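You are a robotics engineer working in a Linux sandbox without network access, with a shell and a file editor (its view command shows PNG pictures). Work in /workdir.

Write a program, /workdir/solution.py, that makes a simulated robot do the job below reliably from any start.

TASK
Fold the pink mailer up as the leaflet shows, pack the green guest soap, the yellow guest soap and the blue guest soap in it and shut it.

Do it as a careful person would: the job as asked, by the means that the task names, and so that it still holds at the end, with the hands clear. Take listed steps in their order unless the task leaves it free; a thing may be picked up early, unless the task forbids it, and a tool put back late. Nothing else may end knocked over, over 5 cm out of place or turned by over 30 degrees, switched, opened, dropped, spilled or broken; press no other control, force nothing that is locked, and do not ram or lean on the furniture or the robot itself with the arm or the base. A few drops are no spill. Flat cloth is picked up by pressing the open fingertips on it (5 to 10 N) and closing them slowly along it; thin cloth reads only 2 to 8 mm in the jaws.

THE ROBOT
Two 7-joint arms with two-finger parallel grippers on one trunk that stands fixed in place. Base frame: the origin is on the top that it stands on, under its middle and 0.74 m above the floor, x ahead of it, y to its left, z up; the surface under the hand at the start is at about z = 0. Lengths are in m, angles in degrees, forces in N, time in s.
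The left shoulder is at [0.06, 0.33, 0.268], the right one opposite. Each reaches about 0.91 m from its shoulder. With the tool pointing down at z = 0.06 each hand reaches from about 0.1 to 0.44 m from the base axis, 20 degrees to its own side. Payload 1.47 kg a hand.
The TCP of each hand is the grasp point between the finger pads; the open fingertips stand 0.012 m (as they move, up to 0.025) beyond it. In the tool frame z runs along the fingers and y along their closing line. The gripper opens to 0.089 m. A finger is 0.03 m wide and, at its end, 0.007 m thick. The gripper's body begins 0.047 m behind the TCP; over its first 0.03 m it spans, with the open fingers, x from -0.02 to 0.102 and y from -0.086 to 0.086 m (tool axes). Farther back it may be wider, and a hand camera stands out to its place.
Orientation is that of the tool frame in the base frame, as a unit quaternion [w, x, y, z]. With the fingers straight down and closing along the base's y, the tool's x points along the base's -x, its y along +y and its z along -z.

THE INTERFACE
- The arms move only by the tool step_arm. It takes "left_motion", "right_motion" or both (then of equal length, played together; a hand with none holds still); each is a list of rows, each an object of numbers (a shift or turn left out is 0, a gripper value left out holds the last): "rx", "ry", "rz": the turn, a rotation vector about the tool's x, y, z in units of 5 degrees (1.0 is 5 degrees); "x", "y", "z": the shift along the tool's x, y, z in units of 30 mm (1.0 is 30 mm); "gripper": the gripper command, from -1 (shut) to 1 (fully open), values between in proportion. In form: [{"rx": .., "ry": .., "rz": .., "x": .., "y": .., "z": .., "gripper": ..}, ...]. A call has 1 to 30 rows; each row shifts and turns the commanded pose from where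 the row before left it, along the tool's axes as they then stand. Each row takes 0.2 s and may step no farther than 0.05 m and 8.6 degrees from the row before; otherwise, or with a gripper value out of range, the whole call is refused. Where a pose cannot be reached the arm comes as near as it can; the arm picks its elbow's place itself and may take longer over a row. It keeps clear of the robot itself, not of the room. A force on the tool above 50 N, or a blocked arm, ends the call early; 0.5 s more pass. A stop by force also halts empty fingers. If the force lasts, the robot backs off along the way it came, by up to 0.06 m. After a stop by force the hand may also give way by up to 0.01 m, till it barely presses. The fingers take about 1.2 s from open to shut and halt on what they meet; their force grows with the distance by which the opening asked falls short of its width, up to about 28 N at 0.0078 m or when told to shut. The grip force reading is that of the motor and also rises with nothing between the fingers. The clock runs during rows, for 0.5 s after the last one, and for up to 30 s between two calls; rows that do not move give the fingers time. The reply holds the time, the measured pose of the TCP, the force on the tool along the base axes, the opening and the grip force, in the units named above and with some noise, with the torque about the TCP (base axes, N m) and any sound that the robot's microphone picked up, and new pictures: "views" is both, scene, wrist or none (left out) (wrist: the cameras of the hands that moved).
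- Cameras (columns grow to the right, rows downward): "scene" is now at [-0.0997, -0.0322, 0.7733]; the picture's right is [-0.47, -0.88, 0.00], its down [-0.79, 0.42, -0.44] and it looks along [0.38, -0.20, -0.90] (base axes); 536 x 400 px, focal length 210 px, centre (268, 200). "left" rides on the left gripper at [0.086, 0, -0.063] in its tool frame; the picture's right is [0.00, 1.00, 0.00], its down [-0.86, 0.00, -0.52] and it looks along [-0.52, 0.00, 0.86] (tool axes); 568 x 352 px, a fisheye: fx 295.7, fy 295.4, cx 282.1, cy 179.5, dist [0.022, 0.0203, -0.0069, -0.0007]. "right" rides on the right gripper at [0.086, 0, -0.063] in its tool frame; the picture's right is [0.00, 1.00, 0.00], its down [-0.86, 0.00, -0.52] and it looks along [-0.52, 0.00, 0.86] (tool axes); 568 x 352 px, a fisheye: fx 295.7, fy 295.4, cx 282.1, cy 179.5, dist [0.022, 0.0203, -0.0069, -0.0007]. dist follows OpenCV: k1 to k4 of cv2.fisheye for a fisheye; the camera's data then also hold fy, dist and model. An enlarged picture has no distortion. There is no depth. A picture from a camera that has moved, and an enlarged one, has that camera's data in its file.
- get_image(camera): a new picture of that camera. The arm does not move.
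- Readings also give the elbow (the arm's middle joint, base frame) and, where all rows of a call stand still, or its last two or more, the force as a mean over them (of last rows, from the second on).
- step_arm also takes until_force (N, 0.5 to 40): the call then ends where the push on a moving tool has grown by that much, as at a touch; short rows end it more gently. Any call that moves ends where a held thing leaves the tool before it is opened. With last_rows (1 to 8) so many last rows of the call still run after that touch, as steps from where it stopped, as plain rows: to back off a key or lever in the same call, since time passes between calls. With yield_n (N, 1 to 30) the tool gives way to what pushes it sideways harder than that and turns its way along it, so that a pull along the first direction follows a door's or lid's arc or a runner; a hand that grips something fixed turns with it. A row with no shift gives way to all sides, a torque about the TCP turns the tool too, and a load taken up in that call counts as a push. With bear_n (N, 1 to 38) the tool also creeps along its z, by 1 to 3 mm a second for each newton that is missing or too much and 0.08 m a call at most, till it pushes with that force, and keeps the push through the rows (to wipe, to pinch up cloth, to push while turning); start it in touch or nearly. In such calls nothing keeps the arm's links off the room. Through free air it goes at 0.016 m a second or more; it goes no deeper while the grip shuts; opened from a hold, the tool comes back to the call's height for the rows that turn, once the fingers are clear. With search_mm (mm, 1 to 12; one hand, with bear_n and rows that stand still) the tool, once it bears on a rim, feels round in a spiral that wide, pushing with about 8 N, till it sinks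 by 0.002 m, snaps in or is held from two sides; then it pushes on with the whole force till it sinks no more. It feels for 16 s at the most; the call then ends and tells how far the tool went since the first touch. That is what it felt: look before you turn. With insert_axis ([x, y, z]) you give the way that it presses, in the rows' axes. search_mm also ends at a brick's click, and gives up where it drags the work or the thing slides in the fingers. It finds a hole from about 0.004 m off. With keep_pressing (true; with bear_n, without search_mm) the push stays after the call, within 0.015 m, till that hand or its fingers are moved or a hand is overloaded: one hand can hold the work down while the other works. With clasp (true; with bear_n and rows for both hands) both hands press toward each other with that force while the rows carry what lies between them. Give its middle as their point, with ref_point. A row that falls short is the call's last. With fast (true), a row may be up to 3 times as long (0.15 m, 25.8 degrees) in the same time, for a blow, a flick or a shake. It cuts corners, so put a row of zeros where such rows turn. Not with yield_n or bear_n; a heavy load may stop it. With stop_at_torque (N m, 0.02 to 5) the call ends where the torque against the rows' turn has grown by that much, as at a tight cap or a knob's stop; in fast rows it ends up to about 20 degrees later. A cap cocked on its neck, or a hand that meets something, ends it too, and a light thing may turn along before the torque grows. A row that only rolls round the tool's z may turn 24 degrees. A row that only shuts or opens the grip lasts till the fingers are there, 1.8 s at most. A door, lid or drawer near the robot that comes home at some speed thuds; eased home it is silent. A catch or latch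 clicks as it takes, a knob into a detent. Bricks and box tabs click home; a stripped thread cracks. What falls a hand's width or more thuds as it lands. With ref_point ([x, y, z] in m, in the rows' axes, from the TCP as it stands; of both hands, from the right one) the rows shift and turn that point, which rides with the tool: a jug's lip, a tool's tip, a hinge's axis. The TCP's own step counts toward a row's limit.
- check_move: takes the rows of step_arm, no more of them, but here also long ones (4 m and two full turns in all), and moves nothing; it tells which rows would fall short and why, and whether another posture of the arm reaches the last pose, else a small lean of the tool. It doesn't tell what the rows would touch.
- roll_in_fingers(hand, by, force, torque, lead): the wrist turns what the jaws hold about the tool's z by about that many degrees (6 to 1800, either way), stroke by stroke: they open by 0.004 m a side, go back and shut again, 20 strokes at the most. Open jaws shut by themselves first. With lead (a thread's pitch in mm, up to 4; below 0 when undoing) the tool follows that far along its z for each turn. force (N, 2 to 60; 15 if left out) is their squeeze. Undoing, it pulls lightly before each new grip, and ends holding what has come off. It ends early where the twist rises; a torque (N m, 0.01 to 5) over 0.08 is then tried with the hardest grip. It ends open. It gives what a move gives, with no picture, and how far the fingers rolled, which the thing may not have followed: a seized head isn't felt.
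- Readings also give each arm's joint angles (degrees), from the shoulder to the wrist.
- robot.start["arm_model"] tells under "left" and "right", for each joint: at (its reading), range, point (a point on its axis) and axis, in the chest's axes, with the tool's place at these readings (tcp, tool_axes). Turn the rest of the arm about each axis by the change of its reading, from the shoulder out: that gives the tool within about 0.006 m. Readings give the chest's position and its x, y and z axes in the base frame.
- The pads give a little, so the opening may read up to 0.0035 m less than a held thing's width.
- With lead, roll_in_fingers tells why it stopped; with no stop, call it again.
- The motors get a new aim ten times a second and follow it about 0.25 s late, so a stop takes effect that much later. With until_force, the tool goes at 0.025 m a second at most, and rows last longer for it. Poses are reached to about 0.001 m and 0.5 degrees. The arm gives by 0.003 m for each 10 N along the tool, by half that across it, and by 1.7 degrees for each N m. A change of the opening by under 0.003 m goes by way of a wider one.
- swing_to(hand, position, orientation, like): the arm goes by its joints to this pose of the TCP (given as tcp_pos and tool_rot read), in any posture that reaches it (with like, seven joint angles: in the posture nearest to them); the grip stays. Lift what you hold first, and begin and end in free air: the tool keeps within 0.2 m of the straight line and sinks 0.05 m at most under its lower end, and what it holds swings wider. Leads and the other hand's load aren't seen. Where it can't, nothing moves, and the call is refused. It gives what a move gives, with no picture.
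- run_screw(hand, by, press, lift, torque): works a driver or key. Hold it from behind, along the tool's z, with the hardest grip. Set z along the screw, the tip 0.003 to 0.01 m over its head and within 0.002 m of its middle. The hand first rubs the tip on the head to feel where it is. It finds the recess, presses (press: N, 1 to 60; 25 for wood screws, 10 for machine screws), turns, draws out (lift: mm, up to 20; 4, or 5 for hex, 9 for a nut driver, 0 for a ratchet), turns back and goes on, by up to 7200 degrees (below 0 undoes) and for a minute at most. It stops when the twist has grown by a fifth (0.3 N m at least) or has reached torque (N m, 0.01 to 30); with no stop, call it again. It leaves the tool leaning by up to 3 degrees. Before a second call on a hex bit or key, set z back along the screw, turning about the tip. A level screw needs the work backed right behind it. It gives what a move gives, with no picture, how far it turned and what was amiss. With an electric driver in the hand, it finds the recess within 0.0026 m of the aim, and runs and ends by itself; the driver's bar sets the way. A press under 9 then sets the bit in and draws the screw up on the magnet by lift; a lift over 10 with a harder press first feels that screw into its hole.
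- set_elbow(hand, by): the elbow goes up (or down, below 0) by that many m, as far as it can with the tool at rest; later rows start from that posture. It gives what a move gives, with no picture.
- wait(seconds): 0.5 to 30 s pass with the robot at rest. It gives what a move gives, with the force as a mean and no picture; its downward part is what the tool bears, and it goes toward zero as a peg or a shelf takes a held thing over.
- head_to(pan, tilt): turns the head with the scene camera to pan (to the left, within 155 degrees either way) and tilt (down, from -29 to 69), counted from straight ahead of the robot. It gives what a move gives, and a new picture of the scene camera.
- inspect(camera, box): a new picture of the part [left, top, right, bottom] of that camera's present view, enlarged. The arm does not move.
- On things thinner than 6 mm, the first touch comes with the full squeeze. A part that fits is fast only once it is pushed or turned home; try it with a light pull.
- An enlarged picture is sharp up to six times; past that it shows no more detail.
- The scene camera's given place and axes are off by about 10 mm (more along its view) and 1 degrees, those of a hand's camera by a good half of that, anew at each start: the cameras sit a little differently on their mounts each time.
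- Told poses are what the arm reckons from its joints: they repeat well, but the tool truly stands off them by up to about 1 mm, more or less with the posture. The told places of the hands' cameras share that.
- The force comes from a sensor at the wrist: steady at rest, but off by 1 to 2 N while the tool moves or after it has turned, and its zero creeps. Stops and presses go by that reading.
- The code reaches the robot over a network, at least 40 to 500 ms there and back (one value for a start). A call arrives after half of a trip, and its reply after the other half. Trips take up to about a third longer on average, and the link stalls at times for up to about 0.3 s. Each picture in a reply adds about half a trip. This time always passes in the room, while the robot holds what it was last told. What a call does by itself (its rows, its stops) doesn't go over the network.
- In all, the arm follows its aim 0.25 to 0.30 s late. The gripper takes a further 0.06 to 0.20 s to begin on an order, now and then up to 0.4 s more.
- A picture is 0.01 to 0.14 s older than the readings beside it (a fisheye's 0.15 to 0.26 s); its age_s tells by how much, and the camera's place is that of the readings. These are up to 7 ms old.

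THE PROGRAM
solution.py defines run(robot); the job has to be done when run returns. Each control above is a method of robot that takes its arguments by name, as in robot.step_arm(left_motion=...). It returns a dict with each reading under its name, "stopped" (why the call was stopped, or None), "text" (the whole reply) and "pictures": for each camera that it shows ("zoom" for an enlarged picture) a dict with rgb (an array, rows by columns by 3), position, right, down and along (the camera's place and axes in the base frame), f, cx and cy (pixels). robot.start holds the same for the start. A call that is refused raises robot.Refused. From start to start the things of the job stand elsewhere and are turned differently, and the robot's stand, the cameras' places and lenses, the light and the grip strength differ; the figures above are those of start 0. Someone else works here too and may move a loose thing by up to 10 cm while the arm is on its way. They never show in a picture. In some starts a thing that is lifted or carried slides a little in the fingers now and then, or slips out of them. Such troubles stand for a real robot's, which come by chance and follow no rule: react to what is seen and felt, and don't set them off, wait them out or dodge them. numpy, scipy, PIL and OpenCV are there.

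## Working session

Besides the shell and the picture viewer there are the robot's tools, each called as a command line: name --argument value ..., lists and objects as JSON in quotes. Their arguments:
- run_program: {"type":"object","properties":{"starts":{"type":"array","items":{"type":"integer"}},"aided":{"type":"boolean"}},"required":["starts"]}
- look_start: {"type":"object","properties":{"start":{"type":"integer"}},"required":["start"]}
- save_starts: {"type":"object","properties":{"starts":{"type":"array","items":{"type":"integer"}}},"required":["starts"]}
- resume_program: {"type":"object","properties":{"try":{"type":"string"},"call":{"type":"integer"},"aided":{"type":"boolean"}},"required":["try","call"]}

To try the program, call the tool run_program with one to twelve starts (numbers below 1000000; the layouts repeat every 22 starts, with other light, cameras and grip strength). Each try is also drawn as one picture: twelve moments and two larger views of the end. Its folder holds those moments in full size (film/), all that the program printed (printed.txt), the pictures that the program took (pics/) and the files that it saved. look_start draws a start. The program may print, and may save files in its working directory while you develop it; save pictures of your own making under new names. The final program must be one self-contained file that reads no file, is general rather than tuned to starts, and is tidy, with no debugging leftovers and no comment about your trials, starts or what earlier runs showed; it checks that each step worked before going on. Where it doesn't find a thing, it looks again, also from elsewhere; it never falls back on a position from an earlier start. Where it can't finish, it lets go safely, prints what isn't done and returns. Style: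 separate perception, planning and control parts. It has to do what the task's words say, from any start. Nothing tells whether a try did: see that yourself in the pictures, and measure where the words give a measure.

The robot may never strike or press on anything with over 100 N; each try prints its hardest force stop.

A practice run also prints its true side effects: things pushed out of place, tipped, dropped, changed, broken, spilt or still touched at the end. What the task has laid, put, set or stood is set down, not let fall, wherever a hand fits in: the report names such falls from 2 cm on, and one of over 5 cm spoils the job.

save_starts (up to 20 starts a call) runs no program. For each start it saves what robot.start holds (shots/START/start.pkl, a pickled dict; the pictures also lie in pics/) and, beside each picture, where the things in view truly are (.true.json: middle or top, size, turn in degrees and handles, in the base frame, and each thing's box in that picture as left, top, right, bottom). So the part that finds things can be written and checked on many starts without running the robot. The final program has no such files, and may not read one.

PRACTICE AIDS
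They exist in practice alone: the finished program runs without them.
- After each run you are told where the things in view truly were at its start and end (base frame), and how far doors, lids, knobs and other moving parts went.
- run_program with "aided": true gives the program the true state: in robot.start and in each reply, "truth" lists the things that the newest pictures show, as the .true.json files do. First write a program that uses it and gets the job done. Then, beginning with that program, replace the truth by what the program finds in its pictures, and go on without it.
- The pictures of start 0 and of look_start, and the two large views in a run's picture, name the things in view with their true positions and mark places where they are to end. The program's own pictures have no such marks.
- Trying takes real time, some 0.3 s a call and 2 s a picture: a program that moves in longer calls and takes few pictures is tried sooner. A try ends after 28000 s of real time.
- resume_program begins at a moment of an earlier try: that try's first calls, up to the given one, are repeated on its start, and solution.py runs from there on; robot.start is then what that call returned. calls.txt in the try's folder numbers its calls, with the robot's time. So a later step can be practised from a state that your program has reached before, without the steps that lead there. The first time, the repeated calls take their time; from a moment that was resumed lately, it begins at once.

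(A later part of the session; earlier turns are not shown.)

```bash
        return [self.pose(fold, push, -1, 7, 0) for fold, push in np.broadcast(folds, pushes)]


def front_edge(mailer, side):
    return Edge(mailer, side, (74, -51.5), (0, -1), (1, 0), 53, 28)


def side_edge(mailer, side):
    return Edge(mailer, side, (103.2, 29), (1, 0), (0, 1), 111, 0)


def front_finger(mailer, side, fold, clear=-2):
    below = np.interp(fold, [60, 90], [18, 8])
    _, Y, z = card_point({"front": fold}, "front", 0, -104.5 + below * (fold >= 90), -HALF_CARD)[0]
    return mailer.pose(side, 70, Y - BLADE - clear, max(2.5, z - below * (fold < 90)), TO_FRONT)


def fold_front(mailer, side, top):
    rest = min(mailer.folds["front"], 75)
    return [front_finger(mailer, side, rest, 8)] + [front_finger(mailer, side, fold) for fold in sweep(rest, top, 6)]


def leave_front(mailer, side, top):
    return [front_finger(mailer, side, fold, 0) for fold in sweep(top - 8, 70, 12)] + [
        at_height(front_finger(mailer, side, 70, 0), 75)]


def ear_finger(mailer, side, wall, fold, clear=0, radius=36, camera=TO_FRONT, out=0, back=0):
    ear, sense = (wall + " ear", RIGHT), PANELS[wall][2][1]
    Y = sense * (51.5 + np.interp(fold, [70, 130], [22, 15 if wall == "back" else 8]))
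    contact = card_point({wall: 87, ear: fold}, ear, 100 + radius, Y, -HALF_CARD - clear)
    return finger_behind(mailer, side, contact, camera, out, back)


def fold_back_ear(mailer, side):
    """The way in and the way out. A first stroke from under the wing brings the ear to where a finger fits behind it."""
    def slanted(fold, clear=0):
        return ear_finger(mailer, side, "back", fold, clear, 42, 210, 38, 8)

    def upright(fold, clear=0):
        return ear_finger(mailer, side, "back", fold, clear, np.interp(fold, [35, 90], [50, 36]),
                          back=np.interp(fold, [35, 90, 158], [-22, -18, -22]))

    tail = -50 * tool_axes(slanted(0))[:, 2]
    first = [shifted(slanted(-12, 6), tail, tail[2]), slanted(-12, 6), *map(slanted, sweep(-4, 64, 8)), slanted(64, 8)]
    round_it = [mailer.pose(side, 165, *values) for values in (
        (5, 40, 210, 35, 8), (5, 60, 225, 10, 5), (5, 60, 250, 0, 0), (15, 40, TO_FRONT, 0, -22))]
    return (first + round_it + [upright(32, 7), *map(upright, sweep(32, 172, 7))],
            [*map(upright, sweep(160, 100, 12)), upright(92, 12), mailer.pose(side, 125, 0, 90, TO_FRONT, back=-15)])


def fold_front_ear(mailer, side):
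    def finger(fold, clear=0):
        return ear_finger(mailer, side, "front", fold, clear)

    return ([at_height(finger(-20, 8), 90), finger(-20, 8), *map(finger, sweep(-10, 172, 7))],
            [*map(finger, sweep(160, 100, 12)), finger(92, 12), mailer.pose(side, 125, -15, 90, TO_FRONT)])


def side_grip(mailer, side, X, z, gap):
    return mailer.pose(side, X, -24, z, TO_FRONT, gap=gap)


def roll_side(mailer, side):
    """The outer finger stands the side flap up and rolls it over the ears; the inner one then hooks it down."""
    outer, top, inner = (("outer", RIGHT), ("top", RIGHT), ("inner", RIGHT))
    gap, rest = 54, min(mailer.folds["outer", side], 80)

    def finger(folds, X, clear=0, below=0):
        X, _, z = card_point(folds, inner, X, 0, -HALF_CARD)[0]
        return side_grip(mailer, side, X + clear + gap / 2 + PAD, z - below, gap)

    return ([finger({outer: rest}, 214.2, 12, 8)] + [finger({outer: fold}, 214.2, 0, 8) for fold in sweep(rest, 90, 6)]
            + [finger({outer: 90, top: bend / 2, inner: bend / 2}, 200 + bend / 8) for bend in sweep(10, 90, 8)]
            + [side_grip(mailer, side, 82, z, gap) for z in (54, 48, 42)])


def pinch_side(mailer, side):
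    """Goes down astride the rolled flap and shuts low on it, which stands the inner wall upright."""
    return [side_grip(mailer, side, *values) for values in (
        (86.5, 41, 54), (86.5, 40, 38), (86.5, 7, 38), (92, 7, 38), (92, 7, 26), (96, 7, 26), (96, 7, 18),
        (100, 7, 18), (100, 7, 0))]


def tuck_grip(mailer, side, X, gap, above=0, depth=25, **folds):
    folds = {**mailer.folds, **folds}
    _, Y, z = card_point(folds, "tuck", 0, 204.3 + depth + above)[0]
    return mailer.pose(side, X, Y, z, TO_MIDDLE, back=90 - tuck_slope(folds), gap=gap)


def clasp_finger(mailer, side, clear):
    """A finger beside the tuck's edge: on the table while the lid is low, else hanging past it."""
    _, Y, z = card_point(mailer.folds, "tuck", 0, 223)[0]
    thickness = np.interp(z, [7, 11], [PAD, 13.4])
    return mailer.pose(side, 87.5 + thickness + clear, Y + 7 * sin(tuck_slope(mailer.folds)), max(0, z - 26), TO_FRONT)


def fold_wing(mailer, side):
    def finger(fold, clear=0):
        wing = ("wing", RIGHT)
        contact = card_point({**mailer.folds, wing: fold}, wing, 129, 170.5, -HALF_CARD - clear)
        return finger_behind(mailer, side, contact, TO_FRONT, np.interp(fold, [90, 140], [15, 0]),
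                             np.interp(fold, [20, 80], [0, -15]))

    return ([finger(-8, 8), *map(finger, sweep(0, 163, 7))],
            [*map(finger, sweep(151, 91, 12)), finger(80, 12), shifted(finger(80, 12), z=60)])


def tuck_finger(mailer, side, lid, tuck):
    """A fingertip on the tuck's edge, or on its back once it points downward."""
    folds = {**mailer.folds, "lid": lid, "tuck": tuck}
    on_edge = tuck_slope(folds) < 195
    _, Y, z = card_point(folds, "tuck", 0, 250 if on_edge else 235, -HALF_CARD)[0]
    return mailer.pose(side, -25, Y, z, TO_FRONT, back=np.interp(tuck_slope(folds), [200, 240], [-15, 0]),
                       at=(0 if on_edge else -BLADE, 0, 0))


def steer_tuck(mailer, side, stages):
    """Comes down on the tuck and takes lid and tuck through pairs of folds."""
    stages = [(mailer.folds["lid"], mailer.folds["tuck"])] + stages
    path = [tuck_finger(mailer, side, *folds) for a, b in zip(stages, stages[1:]) for folds in np.linspace(a, b, 9)]
    return [shifted(path[0], z=10)] + path


def lower_lid(mailer, side, slope):
    """Comes down on the lid and turns it to that slope."""
    def finger(lid, clear=0):
        _, Y, z = card_point({**mailer.folds, "lid": lid}, "lid", 0, 192.5, -HALF_CARD - clear)[0]
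        return mailer.pose(side, -25, Y, z, TO_FRONT, at=(BLADE, 0, 0))

    return [finger(mailer.folds["lid"], 10), *map(finger, sweep(mailer.folds["lid"], slope - mailer.folds["back"], 2.5))]


def is_packed(mailer, soap):
    corners = mailer.local(soap.placed(block_points((-35, 35), (-22.5, 22.5))))
    return (abs(corners - [0, SLOT_Y]) <= [86, 42]).all()


class Push:
    """A fingertip pushing square on one edge of the flat blank, which slides and turns before it."""

    MIDDLE, SPREAD = np.array([0, 52]), 125     # the blank's centre of weight, and its mean distance from there
    TRAVELS = np.arange(0, 241, 30)

    def __init__(self, point, way):
        self.point, self.way = np.array(point, float), np.array(way, float)
        arm = self.point - self.MIDDLE
        curvature = (arm[0] * way[1] - arm[1] * way[0]) / self.SPREAD ** 2
        pivot = self.MIDDLE + spin(90) @ way / curvature
        turns = np.degrees(self.TRAVELS / np.linalg.norm(self.point - pivot)) * np.sign(curvature)
        self.stages = [Frame(*(pivot - spin(angle) @ pivot), angle) for angle in turns]

    def after(self, frame, stage):
        return Frame(*frame.point(*self.stages[stage].xy)[:2], frame.yaw + self.stages[stage].yaw)

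    def finger(self, frame, camera, clear=0):
        spot = self.point - self.way * (PAD + clear)
        return frame.pose(RIGHT, *spot, 0, bearing(self.way) + camera)


PUSHES = [Push((side * X, Y), (side * way_X, way_Y)) for side in NAME for X, Y, way_X, way_Y in (
    (190, 47.7, 0, -1), (190, -47.7, 0, 1), (87.2, 224, -1, 0), (147, -76, -1, 0), (135.7, 165, -1, 0),
    (214.2, -30, -1, 0), (214.2, 30, -1, 0), (50, 250, 0, -1), (75, -104.5, 0, 1))]
BLANK_RIM = np.array([(*push.point, 0) for push in PUSHES] + [
    (side * X, Y, 0) for side in NAME for X, Y in ((214, 47), (214, -47), (80, 246), (123, -101), (147, 85))])


class Grasp:
    """One hand's hold on a soap: `quarter` turns from along it, and a lean toward the hand's camera."""

    def __init__(self, side, quarter, lean):
        self.side, self.quarter, self.lean = side, quarter, lean
        self.width = SOAP_SIZE[1 - quarter % 2]
        self.open, self.tight = min(WIDE, self.width + 21), self.width - 8

    def pose(self, soap, lift, gap):
        along = Frame(*soap.xy, soap.yaw + 90 * self.quarter)
        return along.pose(RIGHT, 8 * np.sign(self.lean) * (abs(self.lean) < 20), 0,
                          lift + 6 + BLADE * abs(sin(self.lean)), TO_END, self.lean, gap=gap)


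class Planner:
    """Chooses places, grasps and postures that keep the arms clear of the room and of the things."""

    def __init__(self, start):
        self.arms = {side: Arm(start["arm_model"][NAME[side]], np.array(start["chest position"])) for side in NAME}
        self.low, self.high = np.array([-260.0, -425]), np.array([590.0, 425])
        self.scene, self.lead, self.stations = None, LEFT, {}

    def lay_out(self, scene):
        """Sets where the mailer lies for each stage. The lead hand is the one with more of the table beside it."""
        table, self.scene = scene.table, scene
        self.low[1], self.high[1] = min(-425, table.low[1] - 15), max(425, table.high[1] + 15)
        self.lead = LEFT if table.high[1] > -table.low[1] else RIGHT
        aside, edge = -self.lead, table.high[0]
        flat = min(100, table.free_ahead(5 * aside, 45) - 292, table.free_ahead(-10 * aside, 90) - 260)
        if edge < flat + 265:
            flat = max(flat, edge - 175)
        x = min(255, edge - 45)
        self.stations = {name: Frame(X, Y * aside, AHEAD.yaw) for name, (X, Y) in {
            "flat": (flat, -10), "lid": (min(190, table.free_ahead(100 * aside, 120) - 178), 100),
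            "front": (min(240, x), 15), -self.lead: (x, 55), self.lead: (x, -55), "shut": (min(245, x), 130)}.items()}

    def leeway(self, side, joints):
        """How far a posture is from the joints' ends, from the mast, and from where walls may stand."""
        if joints is None:
            return -math.inf
        arm = self.arms[side]
        _, _, points, axes = arm.forward(joints)
        links = np.array([points[2], points[3] + 50 * axes[3], points[3] - 50 * axes[3],
                          points[4] + 30 * axes[5], points[4] - 30 * axes[5], points[6]])[:, :2]
        room = min((links - self.low).min(), (self.high - links).min(), np.linalg.norm(links, axis=1).min() - 15) - 50
        return min(room, 4 * (joints - arm.limits[:, 0] - 1).min(), 4 * (arm.limits[:, 1] - joints - 1).min())

    def rehearse(self, side, path):
        """The posture above a path's start from which the arm follows it best, and its least leeway on the way."""
        arm, best = self.arms[side], (-math.inf, None)
        ends = [at_height(pose, max(CRUISE, pose[2])) for pose in (path[0], path[-1])]
        poses = sampled([ends[0], *path, ends[1]], 60, 25)
        for swivel in (20, 0, 40, 60, -20):
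            joints = first = arm.posture(poses[0], swivel)
            least = self.leeway(side, joints)
            for pose in poses:
                if least <= best[0]:
                    break
                joints = arm.follow(joints, pose)
                least = min(least, self.leeway(side, joints))
            if least > best[0]:
                best = least, first
            if least > 20:
                break
        return best

    def is_free(self, side, path, margin=4):
        points = np.vstack([hand_points(pose) for pose in sampled([at_height(path[0], CRUISE), *path], 40, 20)])
        room = min(self.scene.room_around(points).min(), self.scene.to_soaps(points).min())
        return room > margin and self.rehearse(side, path)[0] > 0

    def slide(self, station):
        """The mailer at stages along its way to a station."""
        mailer = self.scene.mailer
        stages = [mailer.toward(station, part) for part in np.linspace(0, 1, 7)]
        return [Mailer(*stage.xy, stage.yaw, mailer.folds) for stage in stages]

    def can_clasp(self, station):
        """Whether two fingers can take the flat blank by its tuck, neither of them coming in over the table's edge."""
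        table = self.scene.table
        for side in NAME:
            path = [clasp_finger(stage, side, 8) for stage in self.slide(station)]
            inset = table.at(table.inset, path)
            if inset[0] < -5 and inset.max() > max(inset[0], -38) + 1 or not self.is_free(side, path):
                return False
        return abs(wrap(self.scene.mailer.yaw - station.yaw)) < 45

    def next_push(self, station):
        """The hand and the path for the first of the few pushes that bring the blank nearest to a station."""
        table, goal = self.scene.table, station.point(*Push.MIDDLE)
        swept = np.array([[stage.placed(np.vstack([[*push.point, 90], [*Push.MIDDLE, 0], BLANK_RIM]))
                           for stage in push.stages] for push in PUSHES])

        def cost(frame):
            away = np.linalg.norm(frame.point(*Push.MIDDLE) - goal)
            return 3 * max(0, abs(wrap(frame.yaw - station.yaw)) - 12) + max(0, away - 40)

        def options(frame):
            points = frame.placed(swept)
            finger, middle, rim = points[:, :, 0], points[:, :, 1], points[:, :, 2:]
            room = np.minimum(table.at(table.to_thing, rim), self.scene.to_soaps(rim)).min(2)
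            good = ((room > np.minimum(15, room[:, :1] - 1)) & (table.at(table.inset, middle) > 70)
                    & (table.at(table.inset, finger) > 5) & (self.scene.room_around(finger * [1, 1, 0]) > 60))
            for side, arm in self.arms.items():
                reach = np.linalg.norm(finger[..., :2] - arm.base, axis=2)
                fits = good & (reach > 240) & (reach < 600) & ((finger[..., 0] > 140) | (side * finger[..., 1] < -90))
                for number, stage in np.argwhere(np.cumprod(fits, 1)[:, 1:]):
                    yield side, PUSHES[number], stage + 1

        beam, plans = [(self.scene.mailer, None)], []
        for depth in range(6):
            reached = {}
            for frame, first in beam:
                for option in options(frame):
                    after = option[1].after(frame, option[2])
                    reached.setdefault((*(after.xy // 30), after.yaw // 10), (after, first or option))
            beam = sorted(reached.values(), key=lambda plan: cost(plan[0]))[:60]
            plans += [(cost(frame) + 25 * depth, first) for frame, first in beam]
        for side, push, stages in dict.fromkeys(first for _, first in sorted(plans, key=lambda plan: plan[0])):
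            for camera in (90, -90):
                path = [push.finger(push.after(self.scene.mailer, stage), camera) for stage in range(stages + 1)]
                path.insert(0, push.finger(self.scene.mailer, camera, 7))
                if self.is_free(side, path):
                    return side, path
        raise Trouble("there is no room to turn the blank")

    def in_the_way(self, soap):
        """Whether a soap lies where the unfolded mailer will be or pass."""
        points = soap.placed(block_points((-35, 35), (-22.5, 22.5), (0, 0)))
        places = [self.stations[name] for name in ("lid", "front", LEFT, RIGHT)]
        if lid_slope(self.scene.mailer.folds) < 30:
            places += self.slide(self.stations["flat"])
        return Mailer(0, 0, 0).distance(np.vstack([place.local(points) for place in places])).min() < 28

    def _passes(self, colour, grasp, stages, gap):
        """Whether hand and soap keep clear through the stages, each a place of the soap and its lift."""
        scene = self.scene
        hand = np.vstack([hand_points(grasp.pose(soap, lift, gap)) for soap, lift in stages])
        load = [soap.placed(block_points((-35, 35), (-22.5, 22.5), (lift, lift + 20))) for soap, lift in stages if lift > 9]
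        points = np.vstack([hand, *load])
        near = points[(np.linalg.norm(points[:, :2] - scene.mailer.xy, axis=1) < 280) & (points[:, 2] < 210)]
        return (scene.room_around(points).min() > 8 and scene.to_soaps(points, colour).min() > 2
                and scene.mailer.distance(near).min(initial=9) > 2.5)

    def grasps(self, colour, soap, quarters, leans):
        sides = sorted(NAME, key=lambda side: np.linalg.norm(soap.xy - self.arms[side].base))
        for side, lean, quarter in itertools.product(sides, leans, quarters):
            grasp = Grasp(side, quarter, lean)
            for grasp.open in (grasp.open, grasp.width + 9):
                if self._passes(colour, grasp, [(soap, 0), (soap, 9)], grasp.open):
                    if self.rehearse(side, [grasp.pose(soap, 0, grasp.open)])[0] > 0:
                        yield grasp
                    break

    def route(self, colour, grasp, ending):
        """The lowest clear way for a soap, round the arm's base and then through the stages of `ending`."""
        soap, goal, base = self.scene.soaps[colour], ending[0][0], self.arms[grasp.side].base
        headings = np.array([bearing(frame.xy - base) for frame in (soap, goal)])
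        radii = [np.linalg.norm(frame.xy - base) for frame in (soap, goal)]
        twists = wrap(np.array([soap.yaw, goal.yaw]) + 90 * grasp.quarter - headings) - 90 * grasp.quarter
        parts = np.linspace(0, 1, 8 + int(np.ptp(headings) / 8))
        for lift, middle, late in itertools.product((28, 75, 220), (np.mean(radii), 215, 290), (1, 2.5, 0.4)):
            stages = []
            for part in parts:
                heading, radius = np.interp(part, [0, 1], headings), np.interp(part, [0, 0.3, 0.7, 1], [
                    radii[0], middle, middle, radii[1]])
                place = Frame(*(base + spin(heading)[:, 0] * radius), heading + np.interp(part ** late, [0, 1], twists))
                by_wall = self.scene.mailer.distance(np.array([[*place.xy, 56]]))[0] < 70 and ending[0][1] > 50
                stages.append((place, max(lift, ending[0][1] * by_wall)))
            stages = [(soap, 0)] + stages + ending
            path = [grasp.pose(place, height, grasp.tight) for place, height in stages]
            if self.rehearse(grasp.side, path)[0] > 0 and self._passes(colour, grasp, stages[1:-1], grasp.width):
                return path
        return None

    def packing(self, colour):
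        """A grasp and a path that take a soap to a free place in the box, or None."""
        mailer, soaps = self.scene.mailer, self.scene.soaps
        others = [mailer.local(soap.xy)[0] for name, soap in soaps.items() if name != colour and is_packed(mailer, soap)]
        X = max(SLOTS, key=lambda slot: min([abs(slot - other) for other in others] + [45]))
        for grasp in self.grasps(colour, soaps[colour], (0, 2), (15,)):
            ending = [(Frame(*mailer.point(X, Y)[:2], mailer.yaw - 90 - 90 * grasp.quarter), lift)
                      for Y, lift in ((-30, 64), (SLOT_Y - 2, 64), (SLOT_Y, 3))]
            path = self.route(colour, grasp, ending)
            if path:
                return grasp, path
        return None

    def parking(self, colour):
        """A grasp and a path that set a soap aside, lying so that it can be packed from there."""
        table, soap = self.scene.table, self.scene.soaps[colour]
        for grasp in self.grasps(colour, soap, (0, 2, 1, 3), (0, 15, -15, 30, -30, -42)):
            base = self.arms[grasp.side].base
            spots = [Frame(*(base + spin(heading)[:, 0] * radius), heading - 180 * (grasp.quarter > 1))
                     for radius in (180, 210, 250, 290, 330) for heading in range(-100, 101, 5)]
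            spots = [spot for spot in spots if table.at(table.inset, spot.xy) > 38
                     and table.at(table.to_thing, spot.xy) > 65 and self.scene.to_soaps(spot.point(0, 0), colour) > 50]
            spots.sort(key=lambda spot: np.linalg.norm(spot.xy - soap.xy))
            good = (spot for spot in spots if not self.in_the_way(Frame(*(spot.xy * 0.97), spot.yaw))
                    and self._passes(colour, grasp, [(spot, 0)], grasp.width + 12)
                    and self.rehearse(grasp.side, [grasp.pose(spot, 0, grasp.open)])[0] > 0
                    and any(self.grasps(colour, spot, (0, 2), (15,))))
            for spot in itertools.islice(good, 3):
                path = self.route(colour, grasp, [(spot, 28), (spot, 0)])
                if path:
                    return grasp, path
        raise Trouble(f"there is no way to move the {colour} soap")
EOF
cat >> src/d_control.py <<'EOF'

    def go(self, goals):
        self.move(goals)
        self.settle(*goals)

    def touch(self, poses):
        """Lands the fingertips gently on the table; gives the height at which each came to rest."""
        self.move({side: [at_height(pose, z) for z in (6, 4, 3, *np.arange(2.4, -2.1, -0.4))]
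                   for side, pose in poses.items()})
        return {side: self.measured(side)[2] for side in poses}

    def press(self, side, force, brace=(0, 0)):
        """Presses on flat card below the hand, with no sideways load but `brace`."""
        pose, zero = self.aim[side], self.force(side)
        self.move({side: [at_height(pose, z) for z in (8, 6, 5, *np.arange(4.4, 1.9, -0.4), 1, -0.5, -2)]})
        felt = self.force(side) - zero
        more = force / max(felt[2], 8)
        self.move({side: shifted(at_height(pose, max(-14, 2.3 - 4.3 * more)), (felt[:2] * more + brace) / 2.3)}, 2)
        felt = self.force(side) - zero
        deeper = max(-14.5 - self.aim[side][2], (felt[2] - force) / 3)
        self.move({side: shifted(self.aim[side], (felt[:2] + brace) / 2.3, deeper)}, 2)

    def bear(self, side, way, force):
        """Lands 5 mm before an edge and pushes on it with that force."""
        pose, zero = self.aim[side], self.force(side)[:2] @ way
        start, depth = at_height(pose, self.touch({side: pose})[side] - 0.6), 4 + force / 2.2
        for _ in range(5):
            self.move({side: [at_height(self.aim[side], start[2]), shifted(start, way * depth)]}, 2)
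            lacking = force - (zero - self.force(side)[:2] @ way)
            if lacking < 0.8:
                return depth - 5
            depth += min(3, lacking / 1.5)
        raise Trouble("the card's edge was not felt")

    def pinch(self, side, thickest):
        """Shuts the fingers on card."""
        self.grip(side, 0)
        if not 0.8 < self.gap(side) < thickest:
            raise Trouble("the fingers did not close on the card")

    def rise(self):
        """Lets go of any card and takes both hands straight up."""
        for side in NAME:
            if self.aim[side][6] == 0 and self.gap(side) > 0.8:
                self.grip(side, 30)
        low = [side for side in NAME if self.aim[side][2] < CRUISE - 1]
        if low:
            self.move({side: [shifted(self.aim[side], z=z) for z in (4, 8, 14)] + [at_height(self.aim[side], CRUISE)]
                       for side in low})
EOF
cat > src/e_job.py <<'EOF'


# ======================================================================================================
# The job: the steps in their order, each one checked by a look
# ======================================================================================================

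class Unfinished(Exception):
    """A step failed every time it was tried."""


class Job:
    def __init__(self, robot):
        self.hands = Hands(robot)
        self.eyes = Eyes(self.hands.call)
        self.planner = Planner(robot.start)
        self.expected = None
        self.latched, self.set_down = set(), set()

    @property
    def scene(self):
        return self.eyes.scene

    @property
    def mailer(self):
        return self.scene.mailer

    @property
    def folds(self):
        return self.scene.mailer.folds

    def run(self):
        self.step("finding the mailer", lambda: self.scene, self.survey)
        lead = self.planner.lead
        self.fold_long_walls(lead)
        for side in (-lead, lead):
            self.fold_side(side)
        self.pack()
        self.shut(lead)

    # ------------------------------------------------------------------ the order of work

    def fold_long_walls(self, side):
        self.step("raising the lid", lambda: lid_slope(self.folds) > 33, self.raise_lid, side, at="flat", tries=4)
        self.step("standing the lid", lambda: lid_slope(self.folds) > 68, self.stand_lid, side, at="lid")
        self.step("lifting the front wall", lambda: self.folds["front"] > 16, self.lift_front, side, at="front", tries=6)
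        self.step("folding the front wall", lambda: self.folds["front"] > 82, self.fold_front, side, at="front")
        self.step("folding the back wall", lambda: self.folds["back"] > 82, self.fold_back, side, at=-side)

    def fold_side(self, side):
        name = NAME[side]
        self.step(f"folding the {name} ears", lambda: min(self.folds["front ear", side], self.folds["back ear", side]) > 65,
                  self.fold_ears, side, at=side)
        self.step(f"lifting the {name} side", lambda: self.folds["outer", side] > 20, self.lift_side, side, at=side, tries=5)
        self.step(f"locking the {name} side", lambda: side in self.latched, self.lock_side, side, at=side)

    def pack(self):
        for _ in range(4 * len(SOAPS)):
            if self.unpacked():
                self.attempt(self.pack_next)
        if self.unpacked():
            raise Unfinished("packing the soaps: " + ", ".join(self.unpacked()))

    def shut(self, side):
        for wing in (side, -side):
            self.step(f"folding the {NAME[wing]} wing", lambda: self.folds["wing", wing] > 86, self.fold_wing, wing, at=wing)
        self.step("bending the tuck", lambda: self.folds["tuck"] > 17, self.bend_tuck, side, at="shut")
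        self.step("folding the tuck", lambda: self.folds["tuck"] > 40, self.fold_tuck, side)
        self.step("folding the lid", lambda: lid_slope(self.folds) > 115, self.fold_lid, side)
        self.step("tucking in", lambda: self.folds["tuck"] > 80, self.tuck_in, side, tries=4)
        self.step("shutting the lid", lambda: lid_slope(self.folds) > 177, self.press_lid, side)

    def step(self, name, done, action, *arguments, at=None, tries=3):
        """Repeats an action, with the mailer at its station, until a look shows that it has worked."""
        for _ in range(tries):
            if not done() and at:
                self.prepare(at)
            if not done():
                self.attempt(action, *arguments)
        if not done():
            raise Unfinished(name)

    def prepare(self, name):
        """Clears the soaps out of the way and brings the mailer to a station."""
        station = self.planner.stations[name]
        for _ in range(24 if name == "flat" else 7):
            stray = [colour for colour, soap in self.scene.soaps.items()
                     if len(self.latched) < 2 and self.planner.in_the_way(soap)]
            if stray:
                self.attempt(self.park_one, stray)
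            elif self.mailer.off(station) < (7 if name == "flat" else 14):
                return
            elif lid_slope(self.folds) > 62:
                self.attempt(self.carry, station)
            elif lid_slope(self.folds) > 20 or self.planner.can_clasp(station):
                self.attempt(self.clasp, station)
            else:
                self.attempt(self.push, station)
        raise Unfinished("bringing the mailer to where it can be folded")

    def attempt(self, action, *arguments):
        self.expected = self.scene and self.mailer
        try:
            action(*arguments)
        except Trouble as trouble:
            print(f"{action.__name__.replace('_', ' ')}: {trouble}")
        self.withdraw()
        if self.scene:
            self.eyes.look(self.expected)

    def expect(self, folds=(), place=None):
        """Tells the next look what the action under way should come to."""
        place = place or self.mailer
        self.expected = Mailer(*place.xy, place.yaw, {**self.folds, **dict(folds)})

    # ------------------------------------------------------------------ getting about

    def hover(self, paths):
        """Swings each hand to above the start of its path, in a posture that suits all of it."""
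        postures = {side: self.planner.rehearse(side, path) for side, path in paths.items()}
        if min(leeway for leeway, _ in postures.values()) < -10:
            raise Trouble("an arm has no room for that")
        for side in sorted(paths, key=lambda side: paths[side][0][0] - self.hands.aim[side][0]):
            start = paths[side][0]
            self.hands.swing(side, at_height(start, max(CRUISE, start[2])), postures[side][1])

    def withdraw(self, outlook=LOOKOUT):
        self.hands.rise()
        poses = {side: AHEAD.pose(side, *outlook) for side in NAME}
        away = {side: [pose] for side, pose in poses.items() if not np.array_equal(pose, self.hands.aim[side])}
        if away:
            self.hover(away)

    def approach(self, side, path, hold):
        """Brings the other hand to its hold, and this one above the start of its path."""
        self.hover({side: path, -side: [hold]})
        self.hands.go({-side: shifted(hold, z=45)})
        self.eyes.confirm(NAME[-side])
        self.hands.go({-side: hold})

    def survey(self):
        self.eyes.turn_head()
        views = []
        for outlook in OUTLOOKS:
            self.withdraw(outlook)
            views += self.eyes.hand_views() + [self.eyes.picture("scene")]
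        self.eyes.survey(views)
        self.planner.lay_out(self.scene)

    # ------------------------------------------------------------------ moving the mailer

    def push(self, station):
        side, path = self.planner.next_push(station)
        self.hover({side: path})
        self.hands.go({side: at_height(path[0], 50)})
        self.eyes.confirm(NAME[side])
        self.hands.move({side: at_height(path[0], 10)})
        z = self.hands.touch({side: path[0]})[side] - 0.8
        turned = Frame(*path[-1][:2], self.mailer.yaw + path[-1][3] - path[1][3])
        self.expect(place=Frame(*turned.placed(-self.mailer.local(path[1][:2])), turned.yaw))
        self.hands.move({side: [at_height(pose, z) for pose in path]}, 8)

    def clasp(self, station):
        """Takes the tuck between one finger of each hand and slides the mailer."""
        stages = self.planner.slide(station)

        def fingers(mailers, clear):
            return {side: [clasp_finger(mailer, side, clear) for mailer in mailers] for side in NAME}

        wide = fingers(stages, 8)
        self.hover(wide)
        self.hands.go({side: shifted(wide[side][0], z=50) for side in NAME})
        self.eyes.confirm(NAME[LEFT])
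        self.hands.go({side: at_height(wide[side][0], max(10, wide[side][0][2])) for side in NAME})
        heights = {side: wide[side][0][2] for side in NAME}
        if heights[LEFT] < 5:
            heights = {side: z - 1.2 for side, z in self.hands.touch({side: wide[side][0] for side in NAME}).items()}
        self.expect(place=station)
        for mailers, clear, pace in ((stages[:1], 8, 3), (stages[:1], -1.7, 3), (stages, -1.7, 8), (stages[-1:], 8, 3)):
            self.hands.move({side: [at_height(pose, heights[side]) for pose in path]
                             for side, path in fingers(mailers, clear).items()}, pace)

    def carry(self, station):
        """Pinches the standing tuck and slides the mailer."""
        stages = self.planner.slide(station)
        paths = {side: [tuck_grip(stage, side, 0, 40) for stage in stages] for side in NAME}
        side = max(NAME, key=lambda side: self.planner.rehearse(side, paths[side])[0])
        self.hover({side: [tuck_grip(stages[0], side, 0, 40, 45)] + paths[side]})
        self.hands.go({side: tuck_grip(stages[0], side, 0, 40, 45)})
        self.eyes.confirm(NAME[-side])
        self.hands.move({side: paths[side][0]}, 12)
        self.hands.pinch(side, 6)
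        self.expect(place=station)
        self.hands.move({side: [tuck_grip(stage, side, 0, 0, 1.5) for stage in stages] + [with_gap(paths[side][-1], 0)]}, 6)
        self.hands.grip(side, 30)
        self.hands.move({side: tuck_grip(stages[-1], side, 0, 30, 45)})

    # ------------------------------------------------------------------ folding

    def hold_down(self, side, path, hold, force, brace=(0, 0)):
        """The other hand presses the card to the table; this one goes to the start of its path."""
        self.approach(side, path, hold)
        self.hands.press(-side, force, brace)
        self.hands.go({side: at_height(path[0], max(10, path[0][2]))})

    def hold_for_side(self, side, path):
        """Holds the box by its far side wall once that stands, and by its bottom until then."""
        if -side in self.latched:
            self.approach(side, path, side_grip(self.mailer, -side, 99.7, 18, 30))
            self.hands.pinch(-side, 14)
            self.hands.go({side: at_height(path[0], max(10, path[0][2]))})
        else:
            self.hold_down(side, path, self.mailer.pose(-side, 76, -20, 12, TO_FRONT, gap=WIDE), 20)

    def raise_lid(self, side):
        mailer = self.mailer
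        path = [lid_finger(mailer, side, 0, 202.5, 0)] + raise_lid(mailer, side)
        self.hold_down(side, path, mailer.pose(-side, 75, -35, 12, 20, gap=WIDE), 19)
        self.expect({"back": 36, "lid": 8})
        if lid_chord(self.folds) < 4:
            self.hands.bear(side, mailer.way(0, -1), 5.5)
            self.hands.move({side: loosen_lid(mailer, side, self.hands.aim[side])})
        self.hands.move({side: path[1:]})

    def push_lid(self, side, path, seconds):
        self.hold_down(side, path, self.mailer.pose(-side, 200, 10, 12, TO_FRONT), 25)
        self.hands.move({side: path})
        self.hands.wait(seconds)
        self.hands.move({side: [pose for pose in path[::-1] if self.mailer.local(pose[:3])[1] < 130]})

    def stand_lid(self, side):
        self.expect({"back": 69, "lid": 9})
        self.push_lid(side, stand_lid(self.mailer, side, 134), 3)

    def fold_back(self, side):
        self.expect({"back": 87, **{("back ear", end): -12 for end in NAME}})
        self.push_lid(side, overfold_back(self.mailer, side), 30)

    def lift_front(self, side):
        edge = front_edge(self.mailer, side)
        self.hold_down(side, [edge.pose(0, -5)] + edge.pry(4, 3.5, 55), self.mailer.pose(-side, -74, 12, 12, 20), 32)
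        self.expect({"front": 24})
        push = self.hands.bear(side, -edge.out[:2], 9)
        self.hands.move({side: edge.pry(push, 3.5, 55) + edge.follow((45, 35, 25), (0, -3, -8))})

    def fold_front(self, side):
        mailer = self.mailer
        path = fold_front(mailer, side, 149)
        self.hold_down(side, path, mailer.pose(-side, 45, 16, 12, TO_FRONT, back=-6, gap=WIDE), 30, mailer.way(0, -5))
        self.expect({"front": 87, **{("front ear", end): -12 for end in NAME}})
        self.hands.move({side: path})
        self.hands.wait(30)
        self.hands.move({side: leave_front(mailer, side, 149)})

    def fold_ears(self, side):
        strokes = fold_back_ear(self.mailer, side), fold_front_ear(self.mailer, side)
        self.hold_for_side(side, [pose for stroke in strokes for path in stroke for pose in path])
        self.expect({("back ear", side): 95, ("front ear", side): 95})
        for way_in, way_out in strokes:
            self.hands.move({side: way_in})
            self.hands.wait(5)
            self.hands.move({side: way_out})

    def lift_side(self, side):
        edge = side_edge(self.mailer, side)
        self.hold_for_side(side, [edge.pose(0, -5)] + edge.pry(2, 0, 60))
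        self.expect({("outer", side): 28})
        push = self.hands.bear(side, -edge.out[:2], 4)
        self.hands.move({side: edge.pry(push, 0, 60) + edge.follow((52, 44, 36, 28, 26), (1, 1, 1, 0, -15))})

    def lock_side(self, side):
        """Nudges both long walls upright, so that the ears lie low, rolls the side over them and clicks it home."""
        mailer, hands = self.mailer, self.hands
        lid, front, roll = stand_lid(mailer, side, 100), fold_front(mailer, side, 91), roll_side(mailer, side)
        nudges = (lid + lid[::-1] + [at_height(lid[0], 225), at_height(front[0], 225)] + front
                  + leave_front(mailer, side, 91) + [at_height(front[0], 130), at_height(roll[0], 130)])
        self.hold_for_side(side, nudges + roll + pinch_side(mailer, side))
        self.expect({("outer", side): 90, ("top", side): 90, ("inner", side): 90,
                     ("front ear", side): 90, ("back ear", side): 90})
        hands.heard = ""
        hands.move({side: nudges + roll})
        hands.move({side: pinch_side(mailer, side)}, 2.5)
        hands.wait(1)
        pinched = hands.gap(side)
        hands.grip(side, 25)
        hands.move({side: side_grip(mailer, side, 99.7, 70, 25)})
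        hands.grip(side, 0)
        hands.move({side: [side_grip(mailer, side, 98, z, 0) for z in (62, 51.5, 62)]}, 1.5)
        if "click" in hands.heard and pinched < 14:
            self.latched.add(side)

    # ------------------------------------------------------------------ the soaps

    def unpacked(self):
        return [colour for colour in SOAPS
                if colour not in self.set_down or not is_packed(self.mailer, self.scene.soaps[colour])]

    def park_one(self, colours):
        for colour in colours:
            try:
                self.planner.parking(colour)
            except Trouble:
                continue
            return self.move_soap(colour, self.planner.parking)
        raise Trouble("no soap can be set aside")

    def pack_next(self):
        seen = [colour for colour in self.unpacked() if colour in self.scene.soaps]
        for colour in seen:
            if self.planner.packing(colour):
                self.set_down.discard(colour)
                self.move_soap(colour, self.planner.packing)
                self.set_down.add(colour)
                return
        if seen:
            self.park_one(seen)
        else:
            for outlook in OUTLOOKS:
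                self.withdraw(outlook)
                self.eyes.find_soaps(self.eyes.hand_views() + [self.eyes.picture("scene")])

    def move_soap(self, colour, plan):
        hands = self.hands
        grasp, path = plan(colour)
        side = grasp.side
        self.hover({side: [with_gap(path[0], grasp.open)] + path})
        hands.go({side: shifted(with_gap(path[0], grasp.open), z=60)})
        soap = self.eyes.confirm_soap(NAME[side], colour)
        path[0] = grasp.pose(soap, 0, grasp.tight)
        hands.move({side: [grasp.pose(soap, lift, grasp.open) for lift in (30, 0)]}, 12)
        hands.grip(side, grasp.tight)
        hands.wait(1)
        try:
            if abs(hands.gap(side) - grasp.width) > 4:
                raise Trouble(f"the fingers did not close on the {colour} soap")
            hands.move({side: path[:-1]}, 16, carrying=True)
            hands.settle(side)
            hands.move({side: shifted(path[-1], z=8)}, 8, carrying=True)
            hands.move({side: shifted(path[-1], z=-0.5)}, 1)
        finally:
            hands.grip(side, grasp.width + 6)
            hands.wait(1)
            hands.move({side: at_height(path[-2], path[-2][2])}, 10)

    # ------------------------------------------------------------------ shutting

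    def fold_wing(self, side):
        way_in, way_out = fold_wing(self.mailer, side)
        self.approach(side, way_in + way_out, tuck_grip(self.mailer, -side, 58, 40))
        self.hands.pinch(-side, 6)
        self.hands.go({side: way_in[0]})
        self.expect({("wing", side): 96})
        self.hands.move({side: way_in})
        self.hands.wait(5)
        self.hands.move({side: way_out})

    def hold_by_rim(self, side, path):
        """The other hand leans on the outer edge of its side wall, clear of the closing lid."""
        hold = self.mailer.pose(-side, 104.7, -3, 56, TO_END, 20, at=(-7, 0, 0))
        self.approach(side, path, shifted(hold, z=10))
        self.hands.move({-side: [shifted(hold, z=2), shifted(hold, self.mailer.way(-2 * side, -1.5), -13.5)]}, 1)
        self.hands.go({side: path[0]})

    def bend_tuck(self, side):
        def grip(tuck, gap=0, above=0):
            return tuck_grip(self.mailer, side, -15, gap, above, 14, tuck=tuck)

        rest = self.folds["tuck"]
        path = [grip(tuck) for tuck in (*sweep(rest, 55, 5), *sweep(50, 30, 5))]
        self.hold_by_rim(side, [grip(rest, 40, 45)] + path)
        self.hands.move({side: grip(rest, 40)}, 12)
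        self.hands.pinch(side, 6)
        self.expect({"tuck": 26})
        self.hands.move({side: path})
        self.hands.grip(side, 30)
        self.hands.move({side: grip(30, 30, 60)})

    def fold_tuck(self, side):
        lid = self.folds["lid"]
        path = steer_tuck(self.mailer, side, [(lid + 3, 55), (lid + 5, 100)])
        self.hold_by_rim(side, path)
        self.expect({"tuck": 50})
        self.hands.move({side: path + [tuck_finger(self.mailer, side, lid, tuck) for tuck in sweep(95, 60, 8)]})

    def fold_lid(self, side):
        path = lower_lid(self.mailer, side, 160)
        self.hold_by_rim(side, path)
        self.expect({"lid": 36})
        self.hands.move({side: path + path[:6:-2]})

    def tuck_in(self, side):
        """Curls the tuck under as the lid comes down, leads it in behind the front wall and slides off it."""
        back = self.folds["back"]
        path = steer_tuck(self.mailer, side, [(slope - back, tuck) for slope, tuck in (
            (147, 70), (148, 115), (155, 115), (160, 111))])
        self.hold_by_rim(side, path)
        self.expect({"lid": 158 - back, "tuck": 103})
        self.hands.move({side: path})
        self.hands.move({side: shifted(path[-1], self.mailer.way(0, -14), -1)}, 3)

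    def press_lid(self, side):
        path = lower_lid(self.mailer, side, 181)
        self.hold_by_rim(side, path)
        self.expect({"lid": 180 - self.folds["back"], "tuck": 90})
        self.hands.move({side: path})


def run(robot):
    job = Job(robot)
    try:
        job.run()
        print("The mailer is folded, packed and shut.")
    except (Unfinished, Trouble) as reason:
        print(f"Not done, nor anything after it: {reason}.")
        job.hands.rise()
EOF
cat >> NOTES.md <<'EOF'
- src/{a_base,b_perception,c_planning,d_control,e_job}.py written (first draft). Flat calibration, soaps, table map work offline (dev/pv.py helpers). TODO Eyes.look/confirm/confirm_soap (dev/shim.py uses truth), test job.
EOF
cat > /tmp/t.py <<'EOF'
exec(open('dev/pv.py').read())
for n in (3,9,12,5):
    V,M,T=survey(n); tb=Table(V,M); S=Scene(tb,M); S.soaps={c:Frame(*np.array(T[c+' guest soap']['centre'][:2])*1000,T[c+' guest soap']['yaw']) for c in SOAPS}; tb.mark_things(S.soaps.values())
    P=Planner(pickle.load(open(f'shots/{n}/start.pkl','rb'))); P.lay_out(S); print(n,P.lead,{k:v.xy.round().tolist() for k,v in P.stations.items()})
    pickle.dump((tb.__dict__,(*M.xy,M.yaw),{c:(*f.xy,f.yaw) for c,f in S.soaps.items()}),open(f'/tmp/sc{n}.pkl','wb'))
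    for c in SOAPS:
        if P.in_the_way(S.soaps[c]):
            t=time.time()
            try: g,path=P.parking(c)
            except Trouble as e: print(e); continue
            p0=g.pose(Frame(0,0,path[-1][3]-90*g.quarter),0,0); new=Frame(*(path[-1][:2]-p0[:2]),path[-1][3]-90*g.quarter)
            print('  park',c,S.soaps[c].xy,g.__dict__,new.xy.round(),max(p[2] for p in path).round(),round(time.time()-t,1)); S.soaps[c]=new
    st=P.stations['flat']
    for k in range(10):
        if P.can_clasp(st): break
        t=time.time()
        try: s,path=P.next_push(st)
        except Trouble as e: print(e); break
        tu=Frame(*path[-1][:2],S.mailer.yaw+path[-1][3]-path[1][3]); S.mailer=Mailer(*tu.placed(-S.mailer.local(path[1][:2])),tu.yaw); print('  push',s,path[0][:2].round(),path[-1][:2].round(),S.mailer.xy.round(),round(S.mailer.yaw),round(time.time()-t,1))
    st=P.stations[P.lead]; S.mailer=Mailer(*st.xy,st.yaw,{**{k:90 for k in PANELS if k!='bottom'},'lid':8,'tuck':0,('wing',1):0,('wing',-1):0})
    for c in SOAPS:
        t=time.time(); r=P.packing(c); print('  pack',c,r and (r[0].side,[int(p[2]) for p in r[1]][::3]),round(time.time()-t,1))
EOF
python3 /tmp/t.py
```

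```text
3 -1 {'flat': [105.0, -10.0], 'lid': [190.0, 100.0], 'front': [235.0, 15.0], 1: [235.0, 55.0], -1: [235.0, -55.0], 'shut': [235.0, 130.0]}
  park green [ 164. -280.] {'side': 1, 'quarter': 0, 'lean': 30, 'width': np.float64(45.0), 'open': np.float64(66.0), 'tight': np.float64(37.0)} [ 239. -346.] 42.0 0.2
  park yellow [ 148. -144.] {'side': -1, 'quarter': 0, 'lean': 0, 'width': np.float64(45.0), 'open': np.float64(66.0), 'tight': np.float64(37.0)} [232. 450.] 34.0 4.8
  push -1 [228.  14.] [259. 106.] [135. 224.] 110 0.2
  push -1 [143.  25.] [270. 113.] [154. 273.] 142 0.2
there is no room to turn the blank
  pack green (1, [9, 229, 229, 229, 229, 229, 73]) 3.0
  pack yellow (-1, [9, 37, 37, 37, 37, 37, 73, 73]) 0.6
  pack blue None 3.8
9 -1 {'flat': [50.0, -10.0], 'lid': [168.0, 100.0], 'front': [240.0, 15.0], 1: [255.0, 55.0], -1: [255.0, -55.0], 'shut': [245.0, 130.0]}
  park blue [220. -76.] {'side': 1, 'quarter': 0, 'lean': 0, 'width': np.float64(45.0), 'open': np.float64(66.0), 'tight': np.float64(37.0)} [ 385. -273.] 34.0 0.9
  pack green (-1, [9, 37, 37, 37, 37, 37, 73, 73, 12]) 0.4
  pack yellow (-1, [9, 229, 229, 229, 229, 229, 229, 229, 229, 229, 12]) 3.2
  pack blue (1, [9, 229, 229, 229, 229, 73]) 0.8
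12 -1 {'flat': [100.0, -10.0], 'lid': [190.0, 100.0], 'front': [240.0, 15.0], 1: [255.0, 55.0], -1: [255.0, -55.0], 'shut': [245.0, 130.0]}
  park blue [348. -21.] {'side': 1, 'quarter': 3, 'lean': 0, 'width': np.float64(70.0), 'open': 88.8, 'tight': np.float64(62.0)} [ 385. -273.] 34.0 0.4
  push -1 [355. 330.] [319. 325.] [139. 135.] -54 0.5
  push -1 [200. -55.] [336.  22.] [187. 151.] -25 0.5
  push -1 [343. 369.] [303. 156.] [67. 46.] -54 0.5
  push 1 [250. 241.] [215. 232.] [51. 29.] -50 0.6
  push -1 [285. 160.] [254. 101.] [10.  8.] -58 0.5
  push -1 [253.  41.] [242.  76.] [ 8. 12.] -52 0.3
  push -1 [246.  71.] [231. 104.] [ 5. 15.] -46 0.0
there is no room to turn the blank
  pack green (-1, [9, 37, 37, 37, 37, 37, 37, 73, 73]) 0.5
  pack yellow (-1, [9, 229, 229, 229, 229, 229, 229, 229, 229, 73]) 1.4
  pack blue (-1, [9, 229, 229, 73]) 5.7
5 1 {'flat': [107.0, 10.0], 'lid': [190.0, -100.0], 'front': [237.0, -15.0], -1: [237.0, -55.0], 1: [237.0, 55.0], 'shut': [237.0, -130.0]}
  park blue [110. 125.] {'side': -1, 'quarter': 0, 'lean': 15, 'width': np.float64(45.0), 'open': np.float64(66.0), 'tight': np.float64(37.0)} [240. 346.] 38.0 0.7
  push -1 [144.  66.] [205.  39.] [ 153. -151.] 59 0.2
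  push -1 [199.  43.] [274. -18.] [ 162. -182.] 40 0.0
there is no room to turn the blank
  pack green None 2.4
  pack yellow (1, [9, 229, 229, 229, 229, 229, 229, 229, 73]) 2.4
  pack blue None 2.2
```

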